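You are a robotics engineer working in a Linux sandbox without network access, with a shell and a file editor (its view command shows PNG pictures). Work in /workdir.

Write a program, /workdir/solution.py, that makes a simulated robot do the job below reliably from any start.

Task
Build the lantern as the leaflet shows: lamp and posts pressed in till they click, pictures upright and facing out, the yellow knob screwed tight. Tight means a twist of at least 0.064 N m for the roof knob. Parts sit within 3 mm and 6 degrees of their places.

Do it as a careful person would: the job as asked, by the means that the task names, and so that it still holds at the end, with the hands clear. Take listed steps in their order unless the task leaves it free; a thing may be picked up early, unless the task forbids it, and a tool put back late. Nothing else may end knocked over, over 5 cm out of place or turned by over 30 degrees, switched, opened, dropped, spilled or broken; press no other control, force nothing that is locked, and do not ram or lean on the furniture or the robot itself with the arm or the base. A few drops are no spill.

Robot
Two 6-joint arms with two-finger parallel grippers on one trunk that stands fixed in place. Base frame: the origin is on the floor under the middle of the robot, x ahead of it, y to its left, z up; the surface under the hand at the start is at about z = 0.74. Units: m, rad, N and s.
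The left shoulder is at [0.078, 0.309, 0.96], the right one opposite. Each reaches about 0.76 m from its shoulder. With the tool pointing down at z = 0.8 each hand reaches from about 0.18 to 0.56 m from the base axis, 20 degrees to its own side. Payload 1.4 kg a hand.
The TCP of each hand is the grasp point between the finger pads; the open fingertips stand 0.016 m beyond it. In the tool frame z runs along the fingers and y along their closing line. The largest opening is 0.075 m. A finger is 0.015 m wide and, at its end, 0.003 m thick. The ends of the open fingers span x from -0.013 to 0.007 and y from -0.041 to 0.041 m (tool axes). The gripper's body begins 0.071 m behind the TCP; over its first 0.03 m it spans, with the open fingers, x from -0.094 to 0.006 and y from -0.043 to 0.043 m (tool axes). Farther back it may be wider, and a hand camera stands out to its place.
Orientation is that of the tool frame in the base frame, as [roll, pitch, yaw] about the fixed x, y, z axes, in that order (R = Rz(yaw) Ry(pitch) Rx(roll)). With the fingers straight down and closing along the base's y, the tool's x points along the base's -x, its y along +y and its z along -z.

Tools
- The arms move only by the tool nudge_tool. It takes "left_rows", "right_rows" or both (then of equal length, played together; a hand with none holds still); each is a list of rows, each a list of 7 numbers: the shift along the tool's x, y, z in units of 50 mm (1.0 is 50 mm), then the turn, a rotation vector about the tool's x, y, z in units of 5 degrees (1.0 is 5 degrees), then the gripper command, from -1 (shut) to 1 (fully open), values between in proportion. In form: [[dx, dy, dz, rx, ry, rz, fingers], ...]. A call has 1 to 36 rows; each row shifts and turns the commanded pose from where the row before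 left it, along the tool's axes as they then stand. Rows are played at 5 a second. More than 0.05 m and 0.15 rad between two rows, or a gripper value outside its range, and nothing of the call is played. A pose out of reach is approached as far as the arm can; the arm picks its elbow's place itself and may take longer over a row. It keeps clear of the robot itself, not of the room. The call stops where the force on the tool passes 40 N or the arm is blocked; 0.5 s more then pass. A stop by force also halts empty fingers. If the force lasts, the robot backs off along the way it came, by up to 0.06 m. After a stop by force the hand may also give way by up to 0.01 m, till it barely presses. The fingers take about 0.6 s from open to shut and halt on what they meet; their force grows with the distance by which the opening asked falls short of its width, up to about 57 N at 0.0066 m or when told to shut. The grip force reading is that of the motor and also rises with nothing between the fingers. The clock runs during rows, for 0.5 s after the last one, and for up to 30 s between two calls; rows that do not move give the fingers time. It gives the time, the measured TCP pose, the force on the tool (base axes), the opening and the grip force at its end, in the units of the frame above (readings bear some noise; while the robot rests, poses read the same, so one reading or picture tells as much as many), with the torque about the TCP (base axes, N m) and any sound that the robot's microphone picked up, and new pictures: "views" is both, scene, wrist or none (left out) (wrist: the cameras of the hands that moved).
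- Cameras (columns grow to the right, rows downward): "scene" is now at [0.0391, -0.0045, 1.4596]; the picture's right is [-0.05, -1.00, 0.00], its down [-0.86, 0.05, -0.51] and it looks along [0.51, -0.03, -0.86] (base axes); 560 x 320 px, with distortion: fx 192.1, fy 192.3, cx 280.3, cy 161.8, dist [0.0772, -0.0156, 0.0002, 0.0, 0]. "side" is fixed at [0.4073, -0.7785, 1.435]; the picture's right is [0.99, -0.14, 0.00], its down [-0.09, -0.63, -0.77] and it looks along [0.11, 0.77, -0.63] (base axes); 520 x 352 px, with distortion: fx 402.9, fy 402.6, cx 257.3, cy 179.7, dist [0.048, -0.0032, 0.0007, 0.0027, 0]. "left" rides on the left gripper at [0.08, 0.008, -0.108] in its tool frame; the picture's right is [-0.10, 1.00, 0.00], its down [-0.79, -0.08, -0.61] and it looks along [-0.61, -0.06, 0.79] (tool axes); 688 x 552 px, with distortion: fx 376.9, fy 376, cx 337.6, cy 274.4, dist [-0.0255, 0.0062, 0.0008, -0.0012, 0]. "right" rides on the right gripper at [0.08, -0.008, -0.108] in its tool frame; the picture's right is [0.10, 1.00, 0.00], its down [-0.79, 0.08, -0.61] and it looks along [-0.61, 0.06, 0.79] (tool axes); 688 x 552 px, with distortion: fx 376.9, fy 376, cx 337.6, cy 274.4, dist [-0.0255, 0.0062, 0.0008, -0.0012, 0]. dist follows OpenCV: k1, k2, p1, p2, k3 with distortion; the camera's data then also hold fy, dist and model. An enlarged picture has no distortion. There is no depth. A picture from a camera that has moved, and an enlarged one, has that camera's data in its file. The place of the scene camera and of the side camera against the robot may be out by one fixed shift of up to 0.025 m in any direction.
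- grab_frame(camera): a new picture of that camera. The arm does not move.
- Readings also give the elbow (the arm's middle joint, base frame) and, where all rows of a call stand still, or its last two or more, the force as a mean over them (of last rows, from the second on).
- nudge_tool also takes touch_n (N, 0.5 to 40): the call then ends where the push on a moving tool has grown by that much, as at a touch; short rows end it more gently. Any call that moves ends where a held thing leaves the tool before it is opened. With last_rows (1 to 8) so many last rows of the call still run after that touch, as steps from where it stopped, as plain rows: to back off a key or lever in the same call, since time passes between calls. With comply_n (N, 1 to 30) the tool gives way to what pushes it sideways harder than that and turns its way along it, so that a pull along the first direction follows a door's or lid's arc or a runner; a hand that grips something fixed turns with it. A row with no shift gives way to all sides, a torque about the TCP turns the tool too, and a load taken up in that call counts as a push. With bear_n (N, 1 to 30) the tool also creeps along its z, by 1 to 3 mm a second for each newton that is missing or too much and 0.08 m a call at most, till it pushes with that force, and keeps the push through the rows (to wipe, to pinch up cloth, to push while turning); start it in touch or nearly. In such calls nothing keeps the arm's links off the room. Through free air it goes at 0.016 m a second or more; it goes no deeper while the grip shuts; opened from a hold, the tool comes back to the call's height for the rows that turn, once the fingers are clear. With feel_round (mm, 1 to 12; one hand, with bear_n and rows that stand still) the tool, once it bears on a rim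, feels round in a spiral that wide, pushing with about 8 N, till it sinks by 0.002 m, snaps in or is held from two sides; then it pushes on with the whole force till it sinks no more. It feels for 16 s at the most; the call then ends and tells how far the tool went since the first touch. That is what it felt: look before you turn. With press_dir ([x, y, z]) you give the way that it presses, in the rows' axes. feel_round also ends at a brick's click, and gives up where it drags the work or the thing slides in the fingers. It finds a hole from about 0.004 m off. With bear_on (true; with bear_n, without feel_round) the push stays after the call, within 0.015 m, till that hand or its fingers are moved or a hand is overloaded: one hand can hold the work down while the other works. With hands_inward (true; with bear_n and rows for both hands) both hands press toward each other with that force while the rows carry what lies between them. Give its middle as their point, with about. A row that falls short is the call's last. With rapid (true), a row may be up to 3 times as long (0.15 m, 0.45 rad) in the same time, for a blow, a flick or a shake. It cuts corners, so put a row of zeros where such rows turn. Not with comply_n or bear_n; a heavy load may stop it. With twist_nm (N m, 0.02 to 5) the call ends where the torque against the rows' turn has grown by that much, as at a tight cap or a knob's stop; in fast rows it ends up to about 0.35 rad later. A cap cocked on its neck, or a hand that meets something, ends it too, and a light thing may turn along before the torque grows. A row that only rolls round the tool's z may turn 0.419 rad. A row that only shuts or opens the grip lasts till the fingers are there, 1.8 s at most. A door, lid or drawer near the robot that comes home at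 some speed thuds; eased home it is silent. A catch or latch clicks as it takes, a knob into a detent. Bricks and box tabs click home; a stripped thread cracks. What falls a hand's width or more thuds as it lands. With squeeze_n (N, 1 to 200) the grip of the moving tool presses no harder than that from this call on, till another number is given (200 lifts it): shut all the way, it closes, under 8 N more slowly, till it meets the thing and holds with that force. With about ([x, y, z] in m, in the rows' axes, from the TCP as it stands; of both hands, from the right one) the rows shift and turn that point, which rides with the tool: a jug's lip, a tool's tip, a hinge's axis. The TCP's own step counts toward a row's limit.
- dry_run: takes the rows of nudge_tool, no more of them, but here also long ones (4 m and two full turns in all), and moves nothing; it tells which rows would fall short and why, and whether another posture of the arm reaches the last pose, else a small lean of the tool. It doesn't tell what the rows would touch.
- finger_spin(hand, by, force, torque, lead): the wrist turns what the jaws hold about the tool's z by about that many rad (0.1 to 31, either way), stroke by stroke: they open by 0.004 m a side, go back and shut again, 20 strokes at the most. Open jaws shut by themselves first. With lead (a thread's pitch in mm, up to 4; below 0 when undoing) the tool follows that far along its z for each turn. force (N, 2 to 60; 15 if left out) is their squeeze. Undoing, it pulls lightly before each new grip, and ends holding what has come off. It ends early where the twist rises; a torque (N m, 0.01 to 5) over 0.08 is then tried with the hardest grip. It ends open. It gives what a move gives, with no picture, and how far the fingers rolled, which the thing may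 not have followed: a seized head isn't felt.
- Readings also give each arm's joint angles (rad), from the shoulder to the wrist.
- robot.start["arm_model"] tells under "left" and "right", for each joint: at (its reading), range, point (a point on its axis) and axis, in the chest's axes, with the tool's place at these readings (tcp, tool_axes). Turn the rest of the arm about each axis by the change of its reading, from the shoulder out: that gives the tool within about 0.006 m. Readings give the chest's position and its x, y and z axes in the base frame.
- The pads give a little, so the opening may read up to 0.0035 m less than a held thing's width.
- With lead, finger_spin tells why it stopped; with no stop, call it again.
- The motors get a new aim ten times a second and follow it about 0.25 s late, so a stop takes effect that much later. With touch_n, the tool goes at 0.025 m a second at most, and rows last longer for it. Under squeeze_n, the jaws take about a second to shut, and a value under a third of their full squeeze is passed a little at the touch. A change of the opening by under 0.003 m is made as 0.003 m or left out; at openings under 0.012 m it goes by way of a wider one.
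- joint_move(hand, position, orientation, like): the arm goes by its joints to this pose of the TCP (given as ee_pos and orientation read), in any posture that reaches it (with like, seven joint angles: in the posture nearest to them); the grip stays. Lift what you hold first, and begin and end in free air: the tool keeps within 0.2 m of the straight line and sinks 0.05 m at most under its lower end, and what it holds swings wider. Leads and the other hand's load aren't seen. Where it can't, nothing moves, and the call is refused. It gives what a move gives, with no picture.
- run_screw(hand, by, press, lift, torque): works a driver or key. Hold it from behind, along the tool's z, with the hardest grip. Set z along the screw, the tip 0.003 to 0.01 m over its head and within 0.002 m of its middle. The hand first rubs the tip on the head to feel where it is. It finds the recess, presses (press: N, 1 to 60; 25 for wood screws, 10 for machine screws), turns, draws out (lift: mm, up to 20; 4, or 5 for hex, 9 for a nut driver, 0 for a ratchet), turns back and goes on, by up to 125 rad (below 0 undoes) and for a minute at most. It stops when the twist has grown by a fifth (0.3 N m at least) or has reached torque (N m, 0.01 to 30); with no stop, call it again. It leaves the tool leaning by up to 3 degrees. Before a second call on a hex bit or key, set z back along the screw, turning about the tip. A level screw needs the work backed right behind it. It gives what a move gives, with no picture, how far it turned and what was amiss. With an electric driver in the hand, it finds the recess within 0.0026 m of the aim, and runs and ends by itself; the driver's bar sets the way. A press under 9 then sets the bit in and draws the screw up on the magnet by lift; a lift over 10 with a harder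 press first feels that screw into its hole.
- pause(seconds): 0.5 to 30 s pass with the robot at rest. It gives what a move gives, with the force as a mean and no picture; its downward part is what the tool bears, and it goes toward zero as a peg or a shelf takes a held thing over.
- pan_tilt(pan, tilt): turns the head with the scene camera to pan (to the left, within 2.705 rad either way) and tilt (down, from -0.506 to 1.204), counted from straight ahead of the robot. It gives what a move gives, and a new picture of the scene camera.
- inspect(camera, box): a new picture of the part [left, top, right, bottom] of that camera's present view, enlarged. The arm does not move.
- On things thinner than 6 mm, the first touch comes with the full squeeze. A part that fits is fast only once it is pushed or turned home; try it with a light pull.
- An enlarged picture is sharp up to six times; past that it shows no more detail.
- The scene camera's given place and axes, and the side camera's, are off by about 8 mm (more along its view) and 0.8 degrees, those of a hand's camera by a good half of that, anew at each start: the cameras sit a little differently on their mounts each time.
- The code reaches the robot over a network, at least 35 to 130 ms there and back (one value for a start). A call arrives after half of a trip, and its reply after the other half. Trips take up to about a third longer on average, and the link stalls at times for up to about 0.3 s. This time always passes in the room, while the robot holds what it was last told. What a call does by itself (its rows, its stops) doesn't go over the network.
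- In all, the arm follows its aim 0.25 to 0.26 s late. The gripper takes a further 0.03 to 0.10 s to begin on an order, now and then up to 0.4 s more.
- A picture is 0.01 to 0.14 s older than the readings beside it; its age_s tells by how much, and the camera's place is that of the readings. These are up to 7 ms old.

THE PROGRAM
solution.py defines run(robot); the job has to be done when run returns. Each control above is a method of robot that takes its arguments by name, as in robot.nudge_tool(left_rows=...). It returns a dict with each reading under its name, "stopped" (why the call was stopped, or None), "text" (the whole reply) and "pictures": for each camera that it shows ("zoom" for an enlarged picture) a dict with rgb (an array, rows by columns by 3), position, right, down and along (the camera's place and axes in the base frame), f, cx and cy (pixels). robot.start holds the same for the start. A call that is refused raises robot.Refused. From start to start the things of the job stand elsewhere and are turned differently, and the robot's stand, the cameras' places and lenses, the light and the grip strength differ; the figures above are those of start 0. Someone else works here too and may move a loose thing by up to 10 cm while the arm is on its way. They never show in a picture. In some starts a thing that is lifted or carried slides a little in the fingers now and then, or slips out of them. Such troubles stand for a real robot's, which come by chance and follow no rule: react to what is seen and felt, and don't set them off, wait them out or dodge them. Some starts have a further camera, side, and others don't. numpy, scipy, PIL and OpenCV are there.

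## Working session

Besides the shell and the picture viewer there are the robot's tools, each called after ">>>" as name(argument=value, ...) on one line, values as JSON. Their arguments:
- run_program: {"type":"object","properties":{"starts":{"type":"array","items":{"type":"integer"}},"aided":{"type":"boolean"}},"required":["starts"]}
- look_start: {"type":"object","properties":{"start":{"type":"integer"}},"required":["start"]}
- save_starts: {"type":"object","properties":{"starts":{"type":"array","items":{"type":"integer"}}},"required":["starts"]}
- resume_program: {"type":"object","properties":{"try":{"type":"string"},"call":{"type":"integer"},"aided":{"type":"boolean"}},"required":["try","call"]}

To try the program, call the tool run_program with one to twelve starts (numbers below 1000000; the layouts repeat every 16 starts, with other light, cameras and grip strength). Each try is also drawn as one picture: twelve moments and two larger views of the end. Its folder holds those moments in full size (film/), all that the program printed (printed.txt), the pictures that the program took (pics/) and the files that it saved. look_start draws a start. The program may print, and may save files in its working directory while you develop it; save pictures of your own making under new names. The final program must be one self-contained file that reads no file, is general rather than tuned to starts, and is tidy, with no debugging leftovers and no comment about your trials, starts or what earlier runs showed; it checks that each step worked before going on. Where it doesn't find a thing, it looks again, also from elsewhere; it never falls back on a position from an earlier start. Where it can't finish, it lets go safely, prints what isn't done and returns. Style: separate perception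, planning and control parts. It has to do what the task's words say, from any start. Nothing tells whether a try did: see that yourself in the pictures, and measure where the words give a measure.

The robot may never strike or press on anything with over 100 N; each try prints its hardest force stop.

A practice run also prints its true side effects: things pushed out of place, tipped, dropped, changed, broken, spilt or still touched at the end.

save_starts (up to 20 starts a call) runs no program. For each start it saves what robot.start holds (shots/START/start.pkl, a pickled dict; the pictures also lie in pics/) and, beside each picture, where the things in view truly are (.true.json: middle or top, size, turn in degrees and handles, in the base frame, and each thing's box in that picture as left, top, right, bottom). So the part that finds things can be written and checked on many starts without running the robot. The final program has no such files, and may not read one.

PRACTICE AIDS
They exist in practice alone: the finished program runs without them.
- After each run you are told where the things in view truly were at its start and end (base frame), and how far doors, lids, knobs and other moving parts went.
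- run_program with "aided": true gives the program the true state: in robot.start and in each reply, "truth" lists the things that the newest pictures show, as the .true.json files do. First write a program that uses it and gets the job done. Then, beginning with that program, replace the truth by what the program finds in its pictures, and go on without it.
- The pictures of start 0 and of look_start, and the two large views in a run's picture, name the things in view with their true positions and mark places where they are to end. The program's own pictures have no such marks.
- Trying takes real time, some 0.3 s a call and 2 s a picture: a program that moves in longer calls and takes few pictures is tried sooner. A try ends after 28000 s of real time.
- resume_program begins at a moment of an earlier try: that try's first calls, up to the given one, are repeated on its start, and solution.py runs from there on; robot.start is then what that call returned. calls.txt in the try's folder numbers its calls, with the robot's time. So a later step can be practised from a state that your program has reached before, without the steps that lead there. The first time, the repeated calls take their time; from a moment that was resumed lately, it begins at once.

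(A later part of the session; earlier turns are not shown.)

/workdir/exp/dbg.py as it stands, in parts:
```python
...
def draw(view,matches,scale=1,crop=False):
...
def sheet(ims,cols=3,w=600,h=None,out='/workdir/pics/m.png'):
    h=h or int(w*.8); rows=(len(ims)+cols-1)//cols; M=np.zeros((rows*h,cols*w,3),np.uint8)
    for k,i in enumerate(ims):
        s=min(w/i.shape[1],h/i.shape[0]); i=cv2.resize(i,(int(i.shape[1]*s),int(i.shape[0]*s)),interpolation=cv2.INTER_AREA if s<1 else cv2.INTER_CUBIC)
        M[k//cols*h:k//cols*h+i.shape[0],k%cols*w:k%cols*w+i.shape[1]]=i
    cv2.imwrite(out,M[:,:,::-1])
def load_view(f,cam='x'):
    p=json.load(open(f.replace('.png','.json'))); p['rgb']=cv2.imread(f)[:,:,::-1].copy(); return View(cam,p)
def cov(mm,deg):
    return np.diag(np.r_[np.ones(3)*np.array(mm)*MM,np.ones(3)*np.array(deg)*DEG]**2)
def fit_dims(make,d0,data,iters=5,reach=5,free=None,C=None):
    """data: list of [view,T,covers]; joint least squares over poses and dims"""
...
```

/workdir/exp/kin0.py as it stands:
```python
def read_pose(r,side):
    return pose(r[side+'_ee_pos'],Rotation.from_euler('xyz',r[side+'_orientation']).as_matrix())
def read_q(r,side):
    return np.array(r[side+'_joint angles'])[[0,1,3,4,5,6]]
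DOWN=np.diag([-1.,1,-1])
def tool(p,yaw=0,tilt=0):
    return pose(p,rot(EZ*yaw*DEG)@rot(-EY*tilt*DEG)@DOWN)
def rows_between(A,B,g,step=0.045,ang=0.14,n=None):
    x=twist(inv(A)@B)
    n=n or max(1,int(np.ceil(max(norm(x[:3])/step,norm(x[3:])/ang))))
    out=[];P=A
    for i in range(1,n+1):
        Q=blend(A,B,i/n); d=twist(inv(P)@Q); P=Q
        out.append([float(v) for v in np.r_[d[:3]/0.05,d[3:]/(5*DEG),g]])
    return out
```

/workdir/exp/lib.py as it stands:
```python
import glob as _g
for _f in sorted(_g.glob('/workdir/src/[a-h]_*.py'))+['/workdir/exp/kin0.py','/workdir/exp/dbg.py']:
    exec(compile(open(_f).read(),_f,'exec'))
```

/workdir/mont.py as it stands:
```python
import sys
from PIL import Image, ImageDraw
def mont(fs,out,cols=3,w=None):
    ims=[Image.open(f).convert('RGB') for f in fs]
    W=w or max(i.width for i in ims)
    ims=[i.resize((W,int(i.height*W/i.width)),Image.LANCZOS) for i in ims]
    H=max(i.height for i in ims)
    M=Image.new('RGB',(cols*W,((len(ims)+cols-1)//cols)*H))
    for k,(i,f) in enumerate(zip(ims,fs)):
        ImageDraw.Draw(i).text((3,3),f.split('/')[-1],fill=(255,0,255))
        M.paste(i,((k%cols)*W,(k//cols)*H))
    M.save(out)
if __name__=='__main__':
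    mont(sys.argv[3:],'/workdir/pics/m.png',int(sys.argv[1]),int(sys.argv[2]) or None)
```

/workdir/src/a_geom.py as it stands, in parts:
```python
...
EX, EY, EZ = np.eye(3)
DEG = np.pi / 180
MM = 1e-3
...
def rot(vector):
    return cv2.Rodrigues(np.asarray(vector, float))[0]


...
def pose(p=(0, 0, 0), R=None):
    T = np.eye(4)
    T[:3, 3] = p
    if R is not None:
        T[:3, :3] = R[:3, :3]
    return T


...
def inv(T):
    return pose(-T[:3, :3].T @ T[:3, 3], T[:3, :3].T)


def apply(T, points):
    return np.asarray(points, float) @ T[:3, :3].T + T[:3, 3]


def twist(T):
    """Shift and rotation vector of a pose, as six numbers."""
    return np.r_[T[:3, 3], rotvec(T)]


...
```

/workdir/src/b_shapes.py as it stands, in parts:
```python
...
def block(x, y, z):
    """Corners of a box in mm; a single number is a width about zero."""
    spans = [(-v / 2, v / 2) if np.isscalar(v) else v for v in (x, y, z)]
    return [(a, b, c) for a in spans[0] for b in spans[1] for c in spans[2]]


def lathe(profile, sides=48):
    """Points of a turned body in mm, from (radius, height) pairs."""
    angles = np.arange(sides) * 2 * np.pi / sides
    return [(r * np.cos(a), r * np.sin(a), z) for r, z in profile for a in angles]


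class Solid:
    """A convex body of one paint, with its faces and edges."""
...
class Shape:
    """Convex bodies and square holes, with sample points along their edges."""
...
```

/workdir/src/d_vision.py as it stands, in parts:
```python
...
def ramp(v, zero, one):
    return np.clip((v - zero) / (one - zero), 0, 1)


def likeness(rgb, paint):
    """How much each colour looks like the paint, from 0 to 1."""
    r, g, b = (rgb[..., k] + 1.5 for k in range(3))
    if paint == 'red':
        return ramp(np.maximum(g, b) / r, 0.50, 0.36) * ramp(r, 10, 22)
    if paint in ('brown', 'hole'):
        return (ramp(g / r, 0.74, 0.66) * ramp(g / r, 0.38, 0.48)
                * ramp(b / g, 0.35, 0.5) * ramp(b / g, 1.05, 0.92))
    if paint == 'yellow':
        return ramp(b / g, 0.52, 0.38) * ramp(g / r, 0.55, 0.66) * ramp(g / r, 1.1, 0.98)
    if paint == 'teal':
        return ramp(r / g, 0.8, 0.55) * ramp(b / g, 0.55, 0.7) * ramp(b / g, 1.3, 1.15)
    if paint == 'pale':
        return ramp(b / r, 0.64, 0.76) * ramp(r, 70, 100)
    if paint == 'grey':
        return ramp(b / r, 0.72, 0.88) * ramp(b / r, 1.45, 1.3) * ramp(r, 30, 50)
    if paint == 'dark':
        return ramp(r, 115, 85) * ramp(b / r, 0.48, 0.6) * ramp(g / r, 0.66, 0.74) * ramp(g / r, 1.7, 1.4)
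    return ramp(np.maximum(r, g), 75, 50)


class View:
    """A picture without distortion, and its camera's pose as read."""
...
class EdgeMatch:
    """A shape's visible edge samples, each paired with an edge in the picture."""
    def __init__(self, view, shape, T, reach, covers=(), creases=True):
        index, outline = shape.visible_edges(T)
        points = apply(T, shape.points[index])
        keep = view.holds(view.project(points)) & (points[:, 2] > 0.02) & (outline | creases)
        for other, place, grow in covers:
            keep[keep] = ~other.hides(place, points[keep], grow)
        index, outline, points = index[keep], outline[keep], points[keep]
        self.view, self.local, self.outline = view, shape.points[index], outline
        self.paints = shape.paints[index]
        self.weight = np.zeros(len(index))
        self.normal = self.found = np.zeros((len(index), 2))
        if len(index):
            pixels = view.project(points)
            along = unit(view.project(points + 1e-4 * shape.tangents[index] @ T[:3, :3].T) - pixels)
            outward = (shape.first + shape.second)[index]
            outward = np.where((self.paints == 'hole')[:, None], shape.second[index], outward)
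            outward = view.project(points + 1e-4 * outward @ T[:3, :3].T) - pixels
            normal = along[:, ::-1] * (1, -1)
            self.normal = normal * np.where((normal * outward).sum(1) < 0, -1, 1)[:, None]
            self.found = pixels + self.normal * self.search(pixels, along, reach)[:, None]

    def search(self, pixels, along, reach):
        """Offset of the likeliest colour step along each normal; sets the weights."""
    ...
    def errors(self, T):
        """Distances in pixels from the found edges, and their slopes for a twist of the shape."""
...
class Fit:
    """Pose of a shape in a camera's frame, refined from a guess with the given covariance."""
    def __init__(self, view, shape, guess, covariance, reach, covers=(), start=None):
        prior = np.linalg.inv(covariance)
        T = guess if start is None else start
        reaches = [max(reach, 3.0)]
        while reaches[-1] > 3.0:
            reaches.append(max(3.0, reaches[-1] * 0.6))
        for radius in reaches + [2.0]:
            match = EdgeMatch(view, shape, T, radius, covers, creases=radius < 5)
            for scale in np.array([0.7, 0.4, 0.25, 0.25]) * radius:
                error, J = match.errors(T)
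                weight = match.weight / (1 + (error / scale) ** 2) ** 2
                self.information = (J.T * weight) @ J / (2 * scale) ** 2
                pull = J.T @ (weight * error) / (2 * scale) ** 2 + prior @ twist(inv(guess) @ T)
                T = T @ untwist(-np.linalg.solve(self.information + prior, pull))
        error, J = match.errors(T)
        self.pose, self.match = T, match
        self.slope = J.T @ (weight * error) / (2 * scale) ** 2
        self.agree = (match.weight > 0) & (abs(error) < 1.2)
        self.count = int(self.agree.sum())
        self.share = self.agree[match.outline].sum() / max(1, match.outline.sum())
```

>>> resume_program(try="009_start0", call=55, aided=true)

```text
start 0: the program ran to its end; ended at 81 s after 11 calls; force stops 0; side effects: ln post0 is still touched; ln roof is still touched; picture: runs/010_start0/film.png
truly, at the start (base frame, m): lantern base middle [0.39, -0.094, 0.753], turned 53.0 degrees; picture panel middle [0.5, -0.28, 0.789], turned -90.0 degrees; picture panel middle [0.56, -0.28, 0.789], turned -90.0 degrees; picture panel middle [0.5, -0.39, 0.789], turned -90.0 degrees; picture panel middle [0.56, -0.39, 0.789], turned -90.0 degrees; lantern roof middle [0.356, -0.31, 0.772], turned -94.0 degrees; corner post middle [0.53, 0.195, 0.798], turned -90.0 degrees; corner post middle [0.53, 0.145, 0.798], turned -90.0 degrees; corner post middle [0.53, 0.095, 0.798], turned -90.0 degrees; corner post middle [0.53, 0.045, 0.798], turned -90.0 degrees; candle lamp middle [0.374, 0.146, 0.758], turned -130.0 degrees; roof knob middle [0.608, 0.269, 0.752], turned 148.0 degrees
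truly, at the end (base frame, m): lantern base middle [0.39, -0.094, 0.753], turned 53.0 degrees; picture panel middle [0.5, -0.28, 0.789], turned -90.0 degrees; picture panel middle [0.56, -0.28, 0.789], turned -90.0 degrees; picture panel middle [0.5, -0.39, 0.789], turned -90.0 degrees; picture panel middle [0.56, -0.39, 0.789], turned -90.0 degrees; lantern roof middle [0.323, -0.085, 0.907], turned -14.0 degrees; corner post middle [0.302, 0.143, 0.959], turned -176.0 degrees; corner post middle [0.53, 0.145, 0.798], turned -90.0 degrees; corner post middle [0.53, 0.095, 0.798], turned -90.0 degrees; corner post middle [0.53, 0.045, 0.798], turned -90.0 degrees; candle lamp middle [0.374, 0.146, 0.758], turned -130.0 degrees; roof knob middle [0.608, 0.269, 0.752], turned 148.0 degrees; leaflet middle [0.73, -0.107, 0.873], turned -74.0 degrees
['stopped', 'text', 't', 'left_ee_pos', 'left_orientation', 'left_contact_force', 'left_moment', 'left_width', 'left_grip_force', 'left_joint angles', 'left_elbow', 'right_ee_pos', 'right_orientation', 'right_contact_force', 'right_moment', 'right_width', 'right_grip_force', 'right_joint angles', 'right_elbow', "right joints allow a turn about the tool's z of", 'chest position', 'chest axes', 'head pan, tilt', 'truth', 'pictures', 'arm_model']
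right 0.37 [-0.1  0.5 -2.8 -9.6 -0.9 20.3] 0.0255 [0.9, -0.7, 2.3] []
left 0.50 [ 7.9 -0.5  1.4  1.6  7.1  0. ] 0.0152 [-0.7, 0.9, -1.4] []
right 0.82 [  3.7   4.5  -1.4 -14.2  -6.9   2.7] 0.0255 [-3.5, -2.6, -0.8] []
right 0.57 [  2.8   2.9  -0.4 -10.9 -14.2 -11.9] 0.0255 [-6.3, -6.6, -4.4] []
```

```bash
cd /workdir; python3 mont.py 4 480 $(ls runs/010*/pics/*zoom.png | tail -n 4)
```

```text
(no output)
```

View /workdir/pics/m.png

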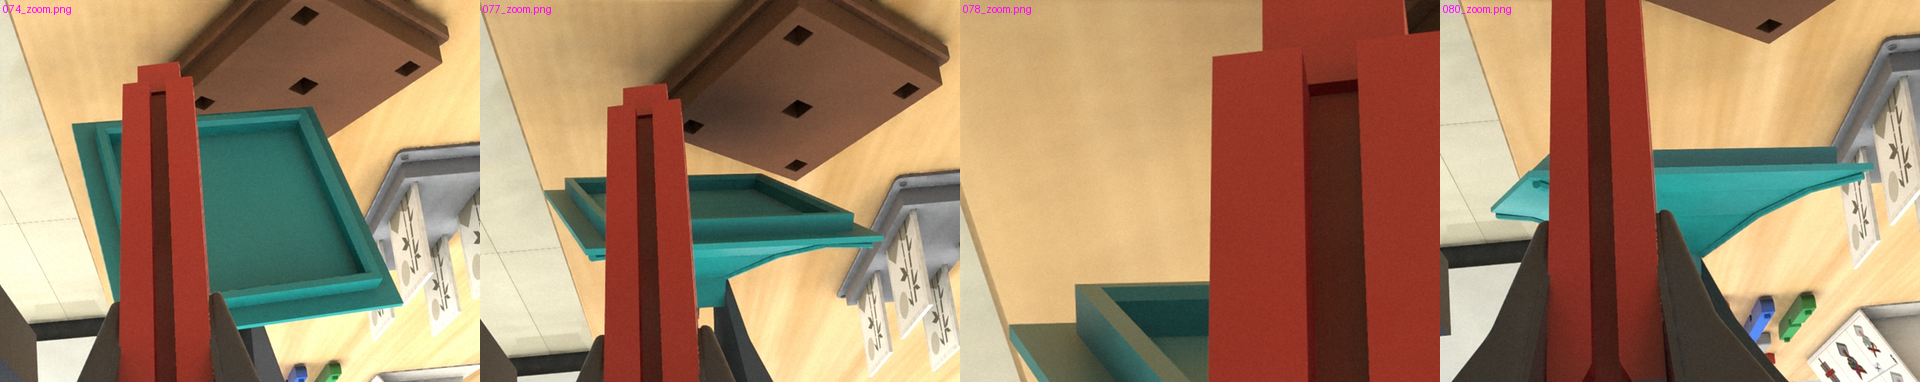

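```bash
cd /workdir; cat >> src/d_vision.py <<'EOF'


def slide(view, shape, guesses, reach, covers=()):
    """The best of the guesses after sliding each across the picture by up to reach pixels."""
    size = shape.radius / guesses[0][2, 3] * view.f
    step = float(np.clip(min(reach / 14, size / 12), 1, 8))
    colour = cv2.resize(view.rgb.astype(np.float32), None, fx=1 / step, fy=1 / step, interpolation=cv2.INTER_AREA)
    n = int(np.ceil(reach / step))
    maps = {}
    for paint in set(shape.paints):
        value = likeness(colour, paint)
        if paint == 'hole':
            value = 2.5 * np.clip(colour[..., 0], 20, 70) / 50
        maps[paint] = np.pad(cv2.GaussianBlur(value.astype(np.float32), (0, 0), 0.8), n + 3, 'edge')
    dy, dx = np.mgrid[-n:n + 1, -n:n + 1]
    best = (-1.0, guesses[0])
    for T in guesses:
        match = EdgeMatch(view, shape, T, 0, covers, creases=False)
        pixels = (match.found + 0.5) / step - 0.5
        score = np.zeros(dx.shape, np.float32)
        for sign in (1, -1):
            for (x, y), paint in zip((pixels - sign * 1.5 * match.normal + 3).round().astype(int), match.paints):
                score += sign * maps[paint][y:y + 2 * n + 1, x:x + 2 * n + 1]
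        score *= np.exp(-0.25 * (dx * dx + dy * dy) / n ** 2) / (len(pixels) + 5)
        k = np.unravel_index(score.argmax(), score.shape)
        if score[k] > best[0]:
            depth = apply(T, shape.middle)[2]
            best = (float(score[k]), pose(np.array([dx[k], dy[k], 0]) * step * depth / view.f) @ T)
    return best
EOF
python3 - <<'EOF'
s=open('/workdir/src/d_vision.py').read()
s=s.replace("""            self.found = pixels + self.normal * self.search(pixels, along, reach)[:, None]
""","""            self.found = pixels + self.normal * (self.search(pixels, along, reach)[:, None] if reach else 0)
""")
open('/workdir/src/d_vision.py','w').write(s)
EOF
cat > exp/fd.py <<'EOF'
exec(open('/workdir/exp/lib.py').read())
s,log=pickle.load(open('runs/009_start0/log.pkl','rb'))
log+=pickle.load(open('runs/010_start0/log.pkl','rb'))[1]
ims=[]
def views(*tags): return [(View(c,z),r,t) for tag,c,r,z,t in log if tag in tags]
def init(v,sh,W,C=cov(10,4),cv=()):
    G=inv(v.pose)@W; k=v.f/G[2,3]
    sc,T=slide(v,sh,[G],min(.022*k,200),cv)
    F=Fit(v,sh,G,C,min(.004*k,30),cv,start=T); F=Fit(v,sh,G,C,8,cv,start=F.pose); print('  %.2f %.2f'%(sc,F.share),twist(inv(G)@F.pose)*1e3); return [v,F.pose,cv]
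def show(sh,data): ims.extend(draw(v,[(EdgeMatch(v,sh,T,2,cv),T)],1,True) for v,T,cv in data)
def lying(c,yaw,mid): return pose(c,rot(EZ*yaw*DEG)@rot(EY*90*DEG))@pose([0,0,-mid*MM])
if __name__=='__main__':
    def lamp(r=19,h=18,c=.8,pw=12,pl=8,pc=1.,pcl=1.2):
        return Shape([Solid(lathe([(r-c,0),(r,c),(r,h-c),(r-c,h)]),'pale'),Solid(block(pw,pw,(-pl+pcl,0))+block(pw-2*pc,pw-2*pc,(-pl,0)),'black'),Solid(lathe([(7,h),(7.5,h+8),(1,43)],12))])
    D=[init(v,lamp(),lying([.374,.146,.758],-130,17.5)) for v,_,_ in views('lamp')]
    d=fit_dims(lamp,dict(h=18,c=.8,pw=12,pl=8,pc=1.,pcl=1.2),D,7,10); show(lamp(**d),D[:2])
    def knob(r=12.7,h=13,r1=6,h1=17.5,r2=8.5,h2=23,r3=1,h3=34):
        return Shape([Solid(lathe([(r,0),(r,h),(r1,h1)]),'yellow'),Solid(lathe([(r1,h1),(r2,h2),(r3,h3)]),'yellow')])
    D=[init(v,knob(),lying([.608,.269,.752],148,17)) for v in [x[0] for x in views('knob','post')]+[load_view('runs/004_start0/pics/010_zoom.png')]]
    d=fit_dims(knob,dict(r=12.7,h=13,r1=6,h1=17.5,r2=8.5,h2=23,r3=1),D,9,25); show(knob(**d),D[1:3])
    def post(L=95,g=4.2,core=9,pw=10,pl=9,gt=6.5,fl=4,ct=7,pc=1):
        S=[Solid(block(core,core,(0,L-fl))+block(ct,ct,(0,L)),'red'),Solid(block(pw,pw,(-pl+1.2,0))+block(pw-2*pc,pw-2*pc,(-pl,0)),'red')]
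        for a in (-1,1):
            for b in (-1,1): S.append(Solid(np.array(block((g/2,8),(g/2,8),(0,L-fl))+block((gt/2,8),(gt/2,8),(0,L)))*(a,b,1),'red'))
        return Shape(S)
    P=pose([.53,.195,.755])
    D=[init(v,post(),P) for v,_,_ in views('post','held')[:2]]
    v=views('posttop')[0][0]; D.append([v,D[0][1],()])
    for v,r,t in views('peg')[::-1]+views('held')[1:]+views('under')[2:3]:
        r0=views('held')[0][1]; H=inv(read_pose(r0,'left'))@P
        D.append(init(v,post(),read_pose(r,'left')@H))
    D[4][1]=D[3][1]
    d=fit_dims(post,dict(L=95,g=4.2,core=9,pw=10,pl=9,gt=6.5,fl=4,ct=7,pc=1),D,8,8); show(post(**d),[D[0],D[2],D[4],D[5]])
    sheet(ims,4,480)
EOF
python3 exp/fd.py
```

```text
  0.66 0.82 [ -2.55  -3.78   6.26 -43.3  -20.03   4.96]
  0.70 0.81 [ -2.69  -1.97   7.13 -50.69 -20.31   9.3 ]
  0.69 0.92 [ -3.05   1.79   6.28 -49.6  -18.44  16.21]
  0.70 0.87 [ -3.33   5.34  -0.47 -49.97  -6.5    4.65]
{'h': '18.07+-0.02', 'c': '0.82+-0.02', 'pw': '11.91+-0.63', 'pl': '7.76+-0.03', 'pc': '-0.05+-0.32', 'pcl': '1.14+-0.71'}
  0.47 0.49 [ -9.73  -0.2   -1.66 -28.78  23.38   9.71]
  0.46 0.58 [-15.76  -2.59  -0.32 -46.75  31.08  -2.75]
  0.60 0.73 [-12.59   8.11   1.84 -41.49  14.3   -4.81]
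  0.58 0.71 [ -3.38  -9.2  -16.76 -18.31  -3.22   1.78]
{'r': '12.65+-0.02', 'h': '12.71+-0.08', 'r1': '6.08+-0.04', 'h1': '18.20+-0.04', 'r2': '8.47+-0.04', 'h2': '23.06+-0.08', 'r3': '0.92+-0.01'}
  0.51 0.77 [  6.44  -7.75   4.05 -26.78 -30.38  15.76]
  0.50 0.68 [  5.03  -4.83   4.93 -16.51 -32.9  -12.75]
  0.30 0.13 [-6.03 -4.41  7.27  0.37  2.93  1.44]
  0.24 0.35 [ -3.6    0.25   8.83  61.59 -65.42  36.33]
  0.53 0.53 [  3.77  -4.63   4.42 -13.75  -9.48  -0.34]
  0.70 0.67 [  4.46  -4.51   2.17  -9.25 -23.23 -18.09]
{'L': '93.40+-0.27', 'g': '3.72+-0.01', 'core': '8.11+-0.16', 'pw': '9.81+-0.06', 'pl': '10.09+-0.11', 'gt': '6.72+-0.05', 'fl': '3.93+-0.28', 'ct': '6.39+-0.06', 'pc': '0.96+-0.48'}
```

View /workdir/pics/m.png

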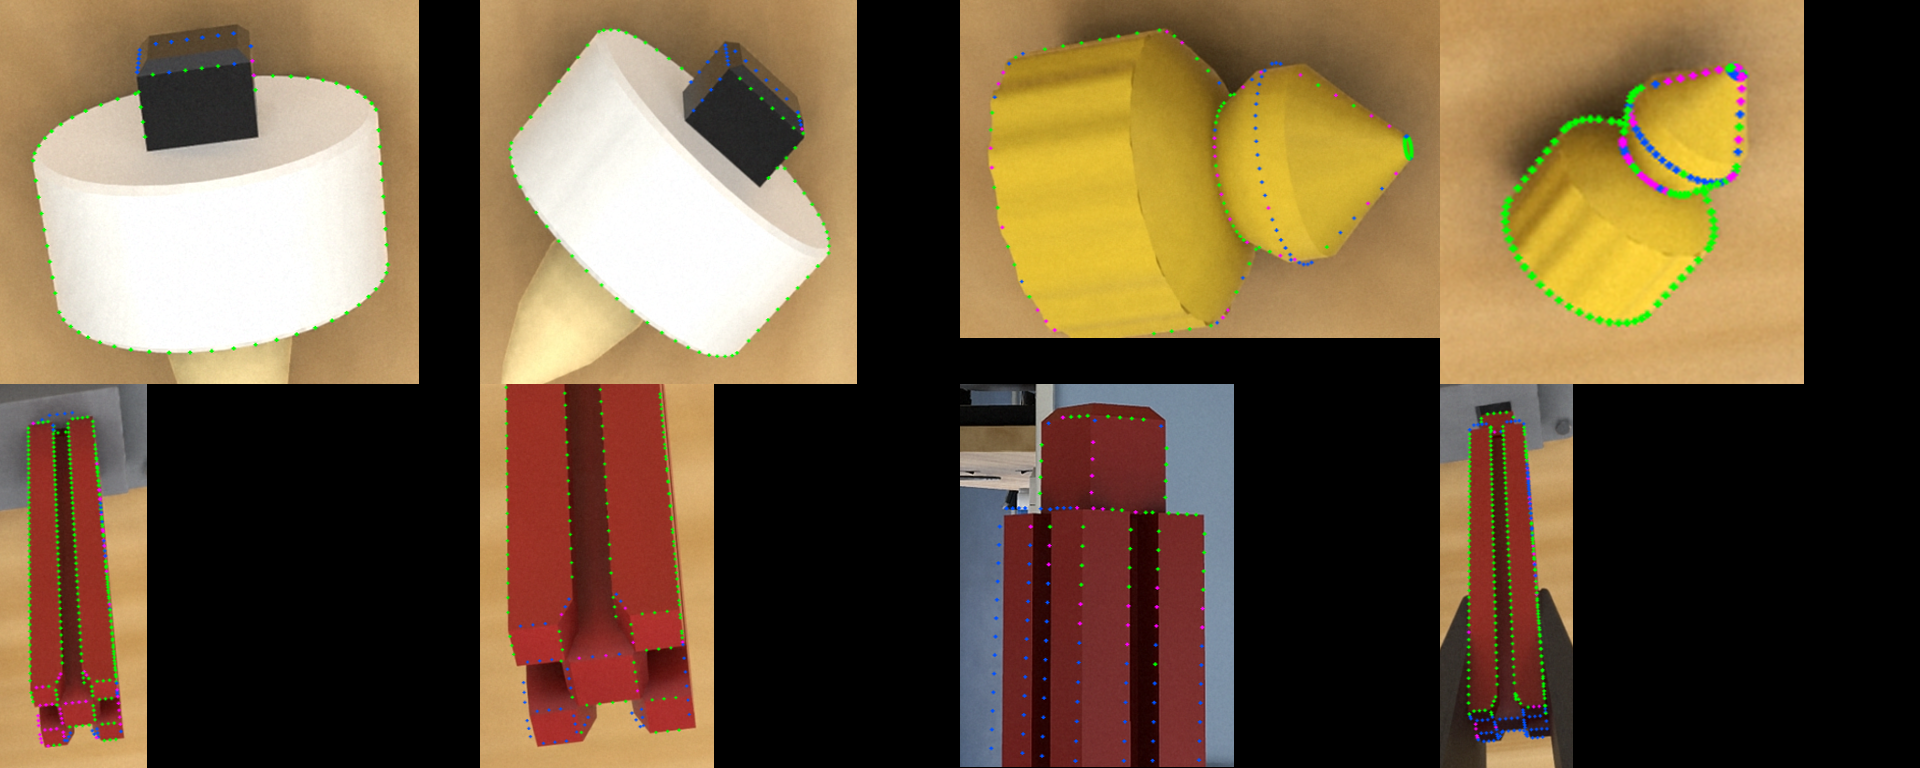

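```bash
cd /workdir; python3 - <<'EOF'
s=open('/workdir/src/d_vision.py').read()
s=s.replace("return ramp(np.maximum(g, b) / r, 0.50, 0.36) * ramp(r, 10, 22)","return ramp(g / r - 0.6 * np.clip((b - g) / r + 0.1, 0, 0.4), 0.48, 0.36) * ramp(r, 10, 22) * ramp(b / r, 1.1, 0.9)")
s=s.replace("return ramp(np.maximum(r, g), 75, 50)","return ramp(np.maximum(r, g), 150, 50)")
s=s.replace("""            else:
                alike""","""            elif paint == 'black':
                darker = ramp(inner[rows][..., 0] / (outer[rows][..., 0] + 1), 0.92, 0.75)
                score[rows] = ramp(a, 0, 0.3) * darker * self.outline[rows, None]
            else:
                alike""")
s=s.replace("""            for scale in np.array([0.7, 0.4, 0.25, 0.25]) * radius:
                error, J = match.errors(T)
                weight = match.weight / (1 + (error / scale) ** 2) ** 2
                self.information = (J.T * weight) @ J / (2 * scale) ** 2
                pull = J.T @ (weight * error) / (2 * scale) ** 2 + prior @ twist(inv(guess) @ T)
""","""            for scale in np.array([1.0, 0.7, 0.45, 0.3]) * radius:
                error, J = match.errors(T)
                weight = match.weight / (1 + (error / scale) ** 2) ** 2 / max(1.0, radius / 3) ** 2
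                self.information = (J.T * weight) @ J
                pull = J.T @ (weight * error) + prior @ twist(inv(guess) @ T)
""")
s=s.replace("        self.slope = J.T @ (weight * error) / (2 * scale) ** 2\n","")
open('/workdir/src/d_vision.py','w').write(s)
s=open('/workdir/exp/fd.py').read()
s=s.replace("pl=8","pl=9.5").replace("h2=23","h2=24.5").replace("L=95,g=4.2,core=9,pw=10,pl=9,","L=92,g=3.8,core=9,pw=10,pl=12,").replace("[.53,.195,.755]","[.53,.195,.758]")
s=s.replace("    sheet(ims,4,480)","""    def roof(sk=110,si=102.5,sh=8,e=3,w1=90,z1=17,w2=58,z2=26,b=26,z3=41,z4=55,sr=4,sz=62.5,st=3):
        S=[Solid(block(132,132,(sh,sh+e))+block(w1,w1,(sh,z1)),'teal'),Solid(block(w1,w1,(sh,z1))+block(w2,w2,(sh,z2))),Solid(block(w2,w2,(sh,z2))+block(b,b,(sh,z3))),Solid(block(b,b,(z3,z4)),'teal'),Solid(lathe([(sr,z4),(sr,sz),(st,65)],24),'grey')]
        for a in (-1,1): S+=[Solid(np.array(block((si/2,sk/2),sk,(0,sh)))*(a,1,1),'teal'),Solid(np.array(block(sk,(si/2,sk/2),(0,sh)))*(1,a,1),'teal')]
        return Shape(S,spacing=3*MM)
    P=pose([.356,-.31,.74],rot(EZ*-94*DEG))
    D=[init(v,roof(),P) for v in [x[0] for x in views('roof','heldroof','stud')]+[load_view('runs/004_start0/pics/005_zoom.png')]]
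    H=D[1][1]; v0,r0,_=views('heldroof')[0]; H=inv(read_pose(r0,'right'))@v0.pose@H
    for v,r,t in [views('under')[k] for k in (2,3,5)]: D.append(init(v,roof(),read_pose(r,'right')@H))
    d=fit_dims(roof,dict(sk=110,si=102.5,sh=8,e=3,b=26,z3=41,z4=55,sr=4,sz=62.5,st=3),D,8,12); show(roof(**d),[D[0],D[2],D[4],D[5]])
    sheet(ims,4,480)""")
open('/workdir/exp/fd.py','w').write(s)
EOF
python3 exp/fd.py
```

```text
  0.71 0.86 [ -2.56  -3.79   6.26 -43.89 -20.02   1.11]
  0.68 0.85 [ -2.7   -1.98   7.13 -50.71 -20.38   8.58]
  0.70 0.86 [ -3.06   1.79   6.27 -49.84 -18.12  15.31]
  0.75 0.88 [ -3.3    5.36  -0.48 -49.39  -7.51 -22.84]
{'h': '18.07+-0.02', 'c': '0.82+-0.02', 'pw': '12.01+-0.04', 'pl': '8.96+-0.03', 'pc': '1.17+-0.08', 'pcl': '1.23+-0.07'}
  0.49 0.62 [-14.89   0.3    1.72 -39.43  29.96  11.95]
  0.48 0.61 [-15.73  -2.57  -0.33 -44.99  27.67  -4.57]
  0.61 0.70 [-14.67   9.69   3.29 -36.39  22.31  -2.6 ]
  0.59 0.74 [ -7.7   -3.43 -19.11 -29.31   2.59   5.07]
{'r': '12.66+-0.02', 'h': '12.77+-0.08', 'r1': '7.24+-0.06', 'h1': '17.72+-0.05', 'r2': '8.09+-0.02', 'h2': '25.36+-0.05', 'r3': '0.86+-0.04'}
  0.56 0.75 [  4.76  -7.56   3.97 -24.7  -12.87   2.57]
  0.57 0.79 [  4.    -4.72   3.58 -15.07 -13.81 -13.11]
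  0.33 0.16 [ -9.17  -1.55   5.2   40.18  -4.62 128.05]
  0.32 0.93 [-10.21   0.82   4.96  75.35 -56.35  32.95]
  0.53 0.74 [  4.4   -4.77   3.39 -13.81 -15.66 -12.82]
  0.73 0.89 [  4.65  -4.5    1.67  -9.99 -30.05 -19.21]
{'L': '92.54+-0.25', 'g': '3.72+-0.01', 'core': '8.58+-0.68', 'pw': '10.00+-0.03', 'pl': '12.02+-0.05', 'gt': '6.74+-0.05', 'fl': '2.80+-0.13', 'ct': '6.47+-0.06', 'pc': '1.62+-0.26'}
  0.41 0.94 [  0.63   2.59   4.24  13.24 -15.58  73.13]
  0.22 0.49 [  0.47  -1.92   5.43 -17.46 -22.15  50.49]
  0.58 0.74 [  1.14   0.76   3.56  18.58 -12.65  12.17]
  0.30 0.78 [ -1.72 -14.58  -3.12   3.03 -34.35  76.  ]
  0.11 0.13 [ -11.47   15.99   22.22 -134.01  -63.31   -8.03]
  0.05 0.04 [-3.86 -1.09 -3.49 -3.78 10.25 -0.96]
  0.04 0.05 [  6.53   1.51   9.57 -47.68  44.05   5.87]
{'sk': '113.66+-0.17', 'si': '104.52+-0.18', 'sh': '10.11+-0.10', 'e': '0.22+-0.09', 'b': '25.94+-0.05', 'z3': '39.03+-0.28', 'z4': '53.92+-0.07', 'sr': '4.02+-0.02', 'sz': '63.23+-0.08', 'st': '2.98+-0.02'}
```

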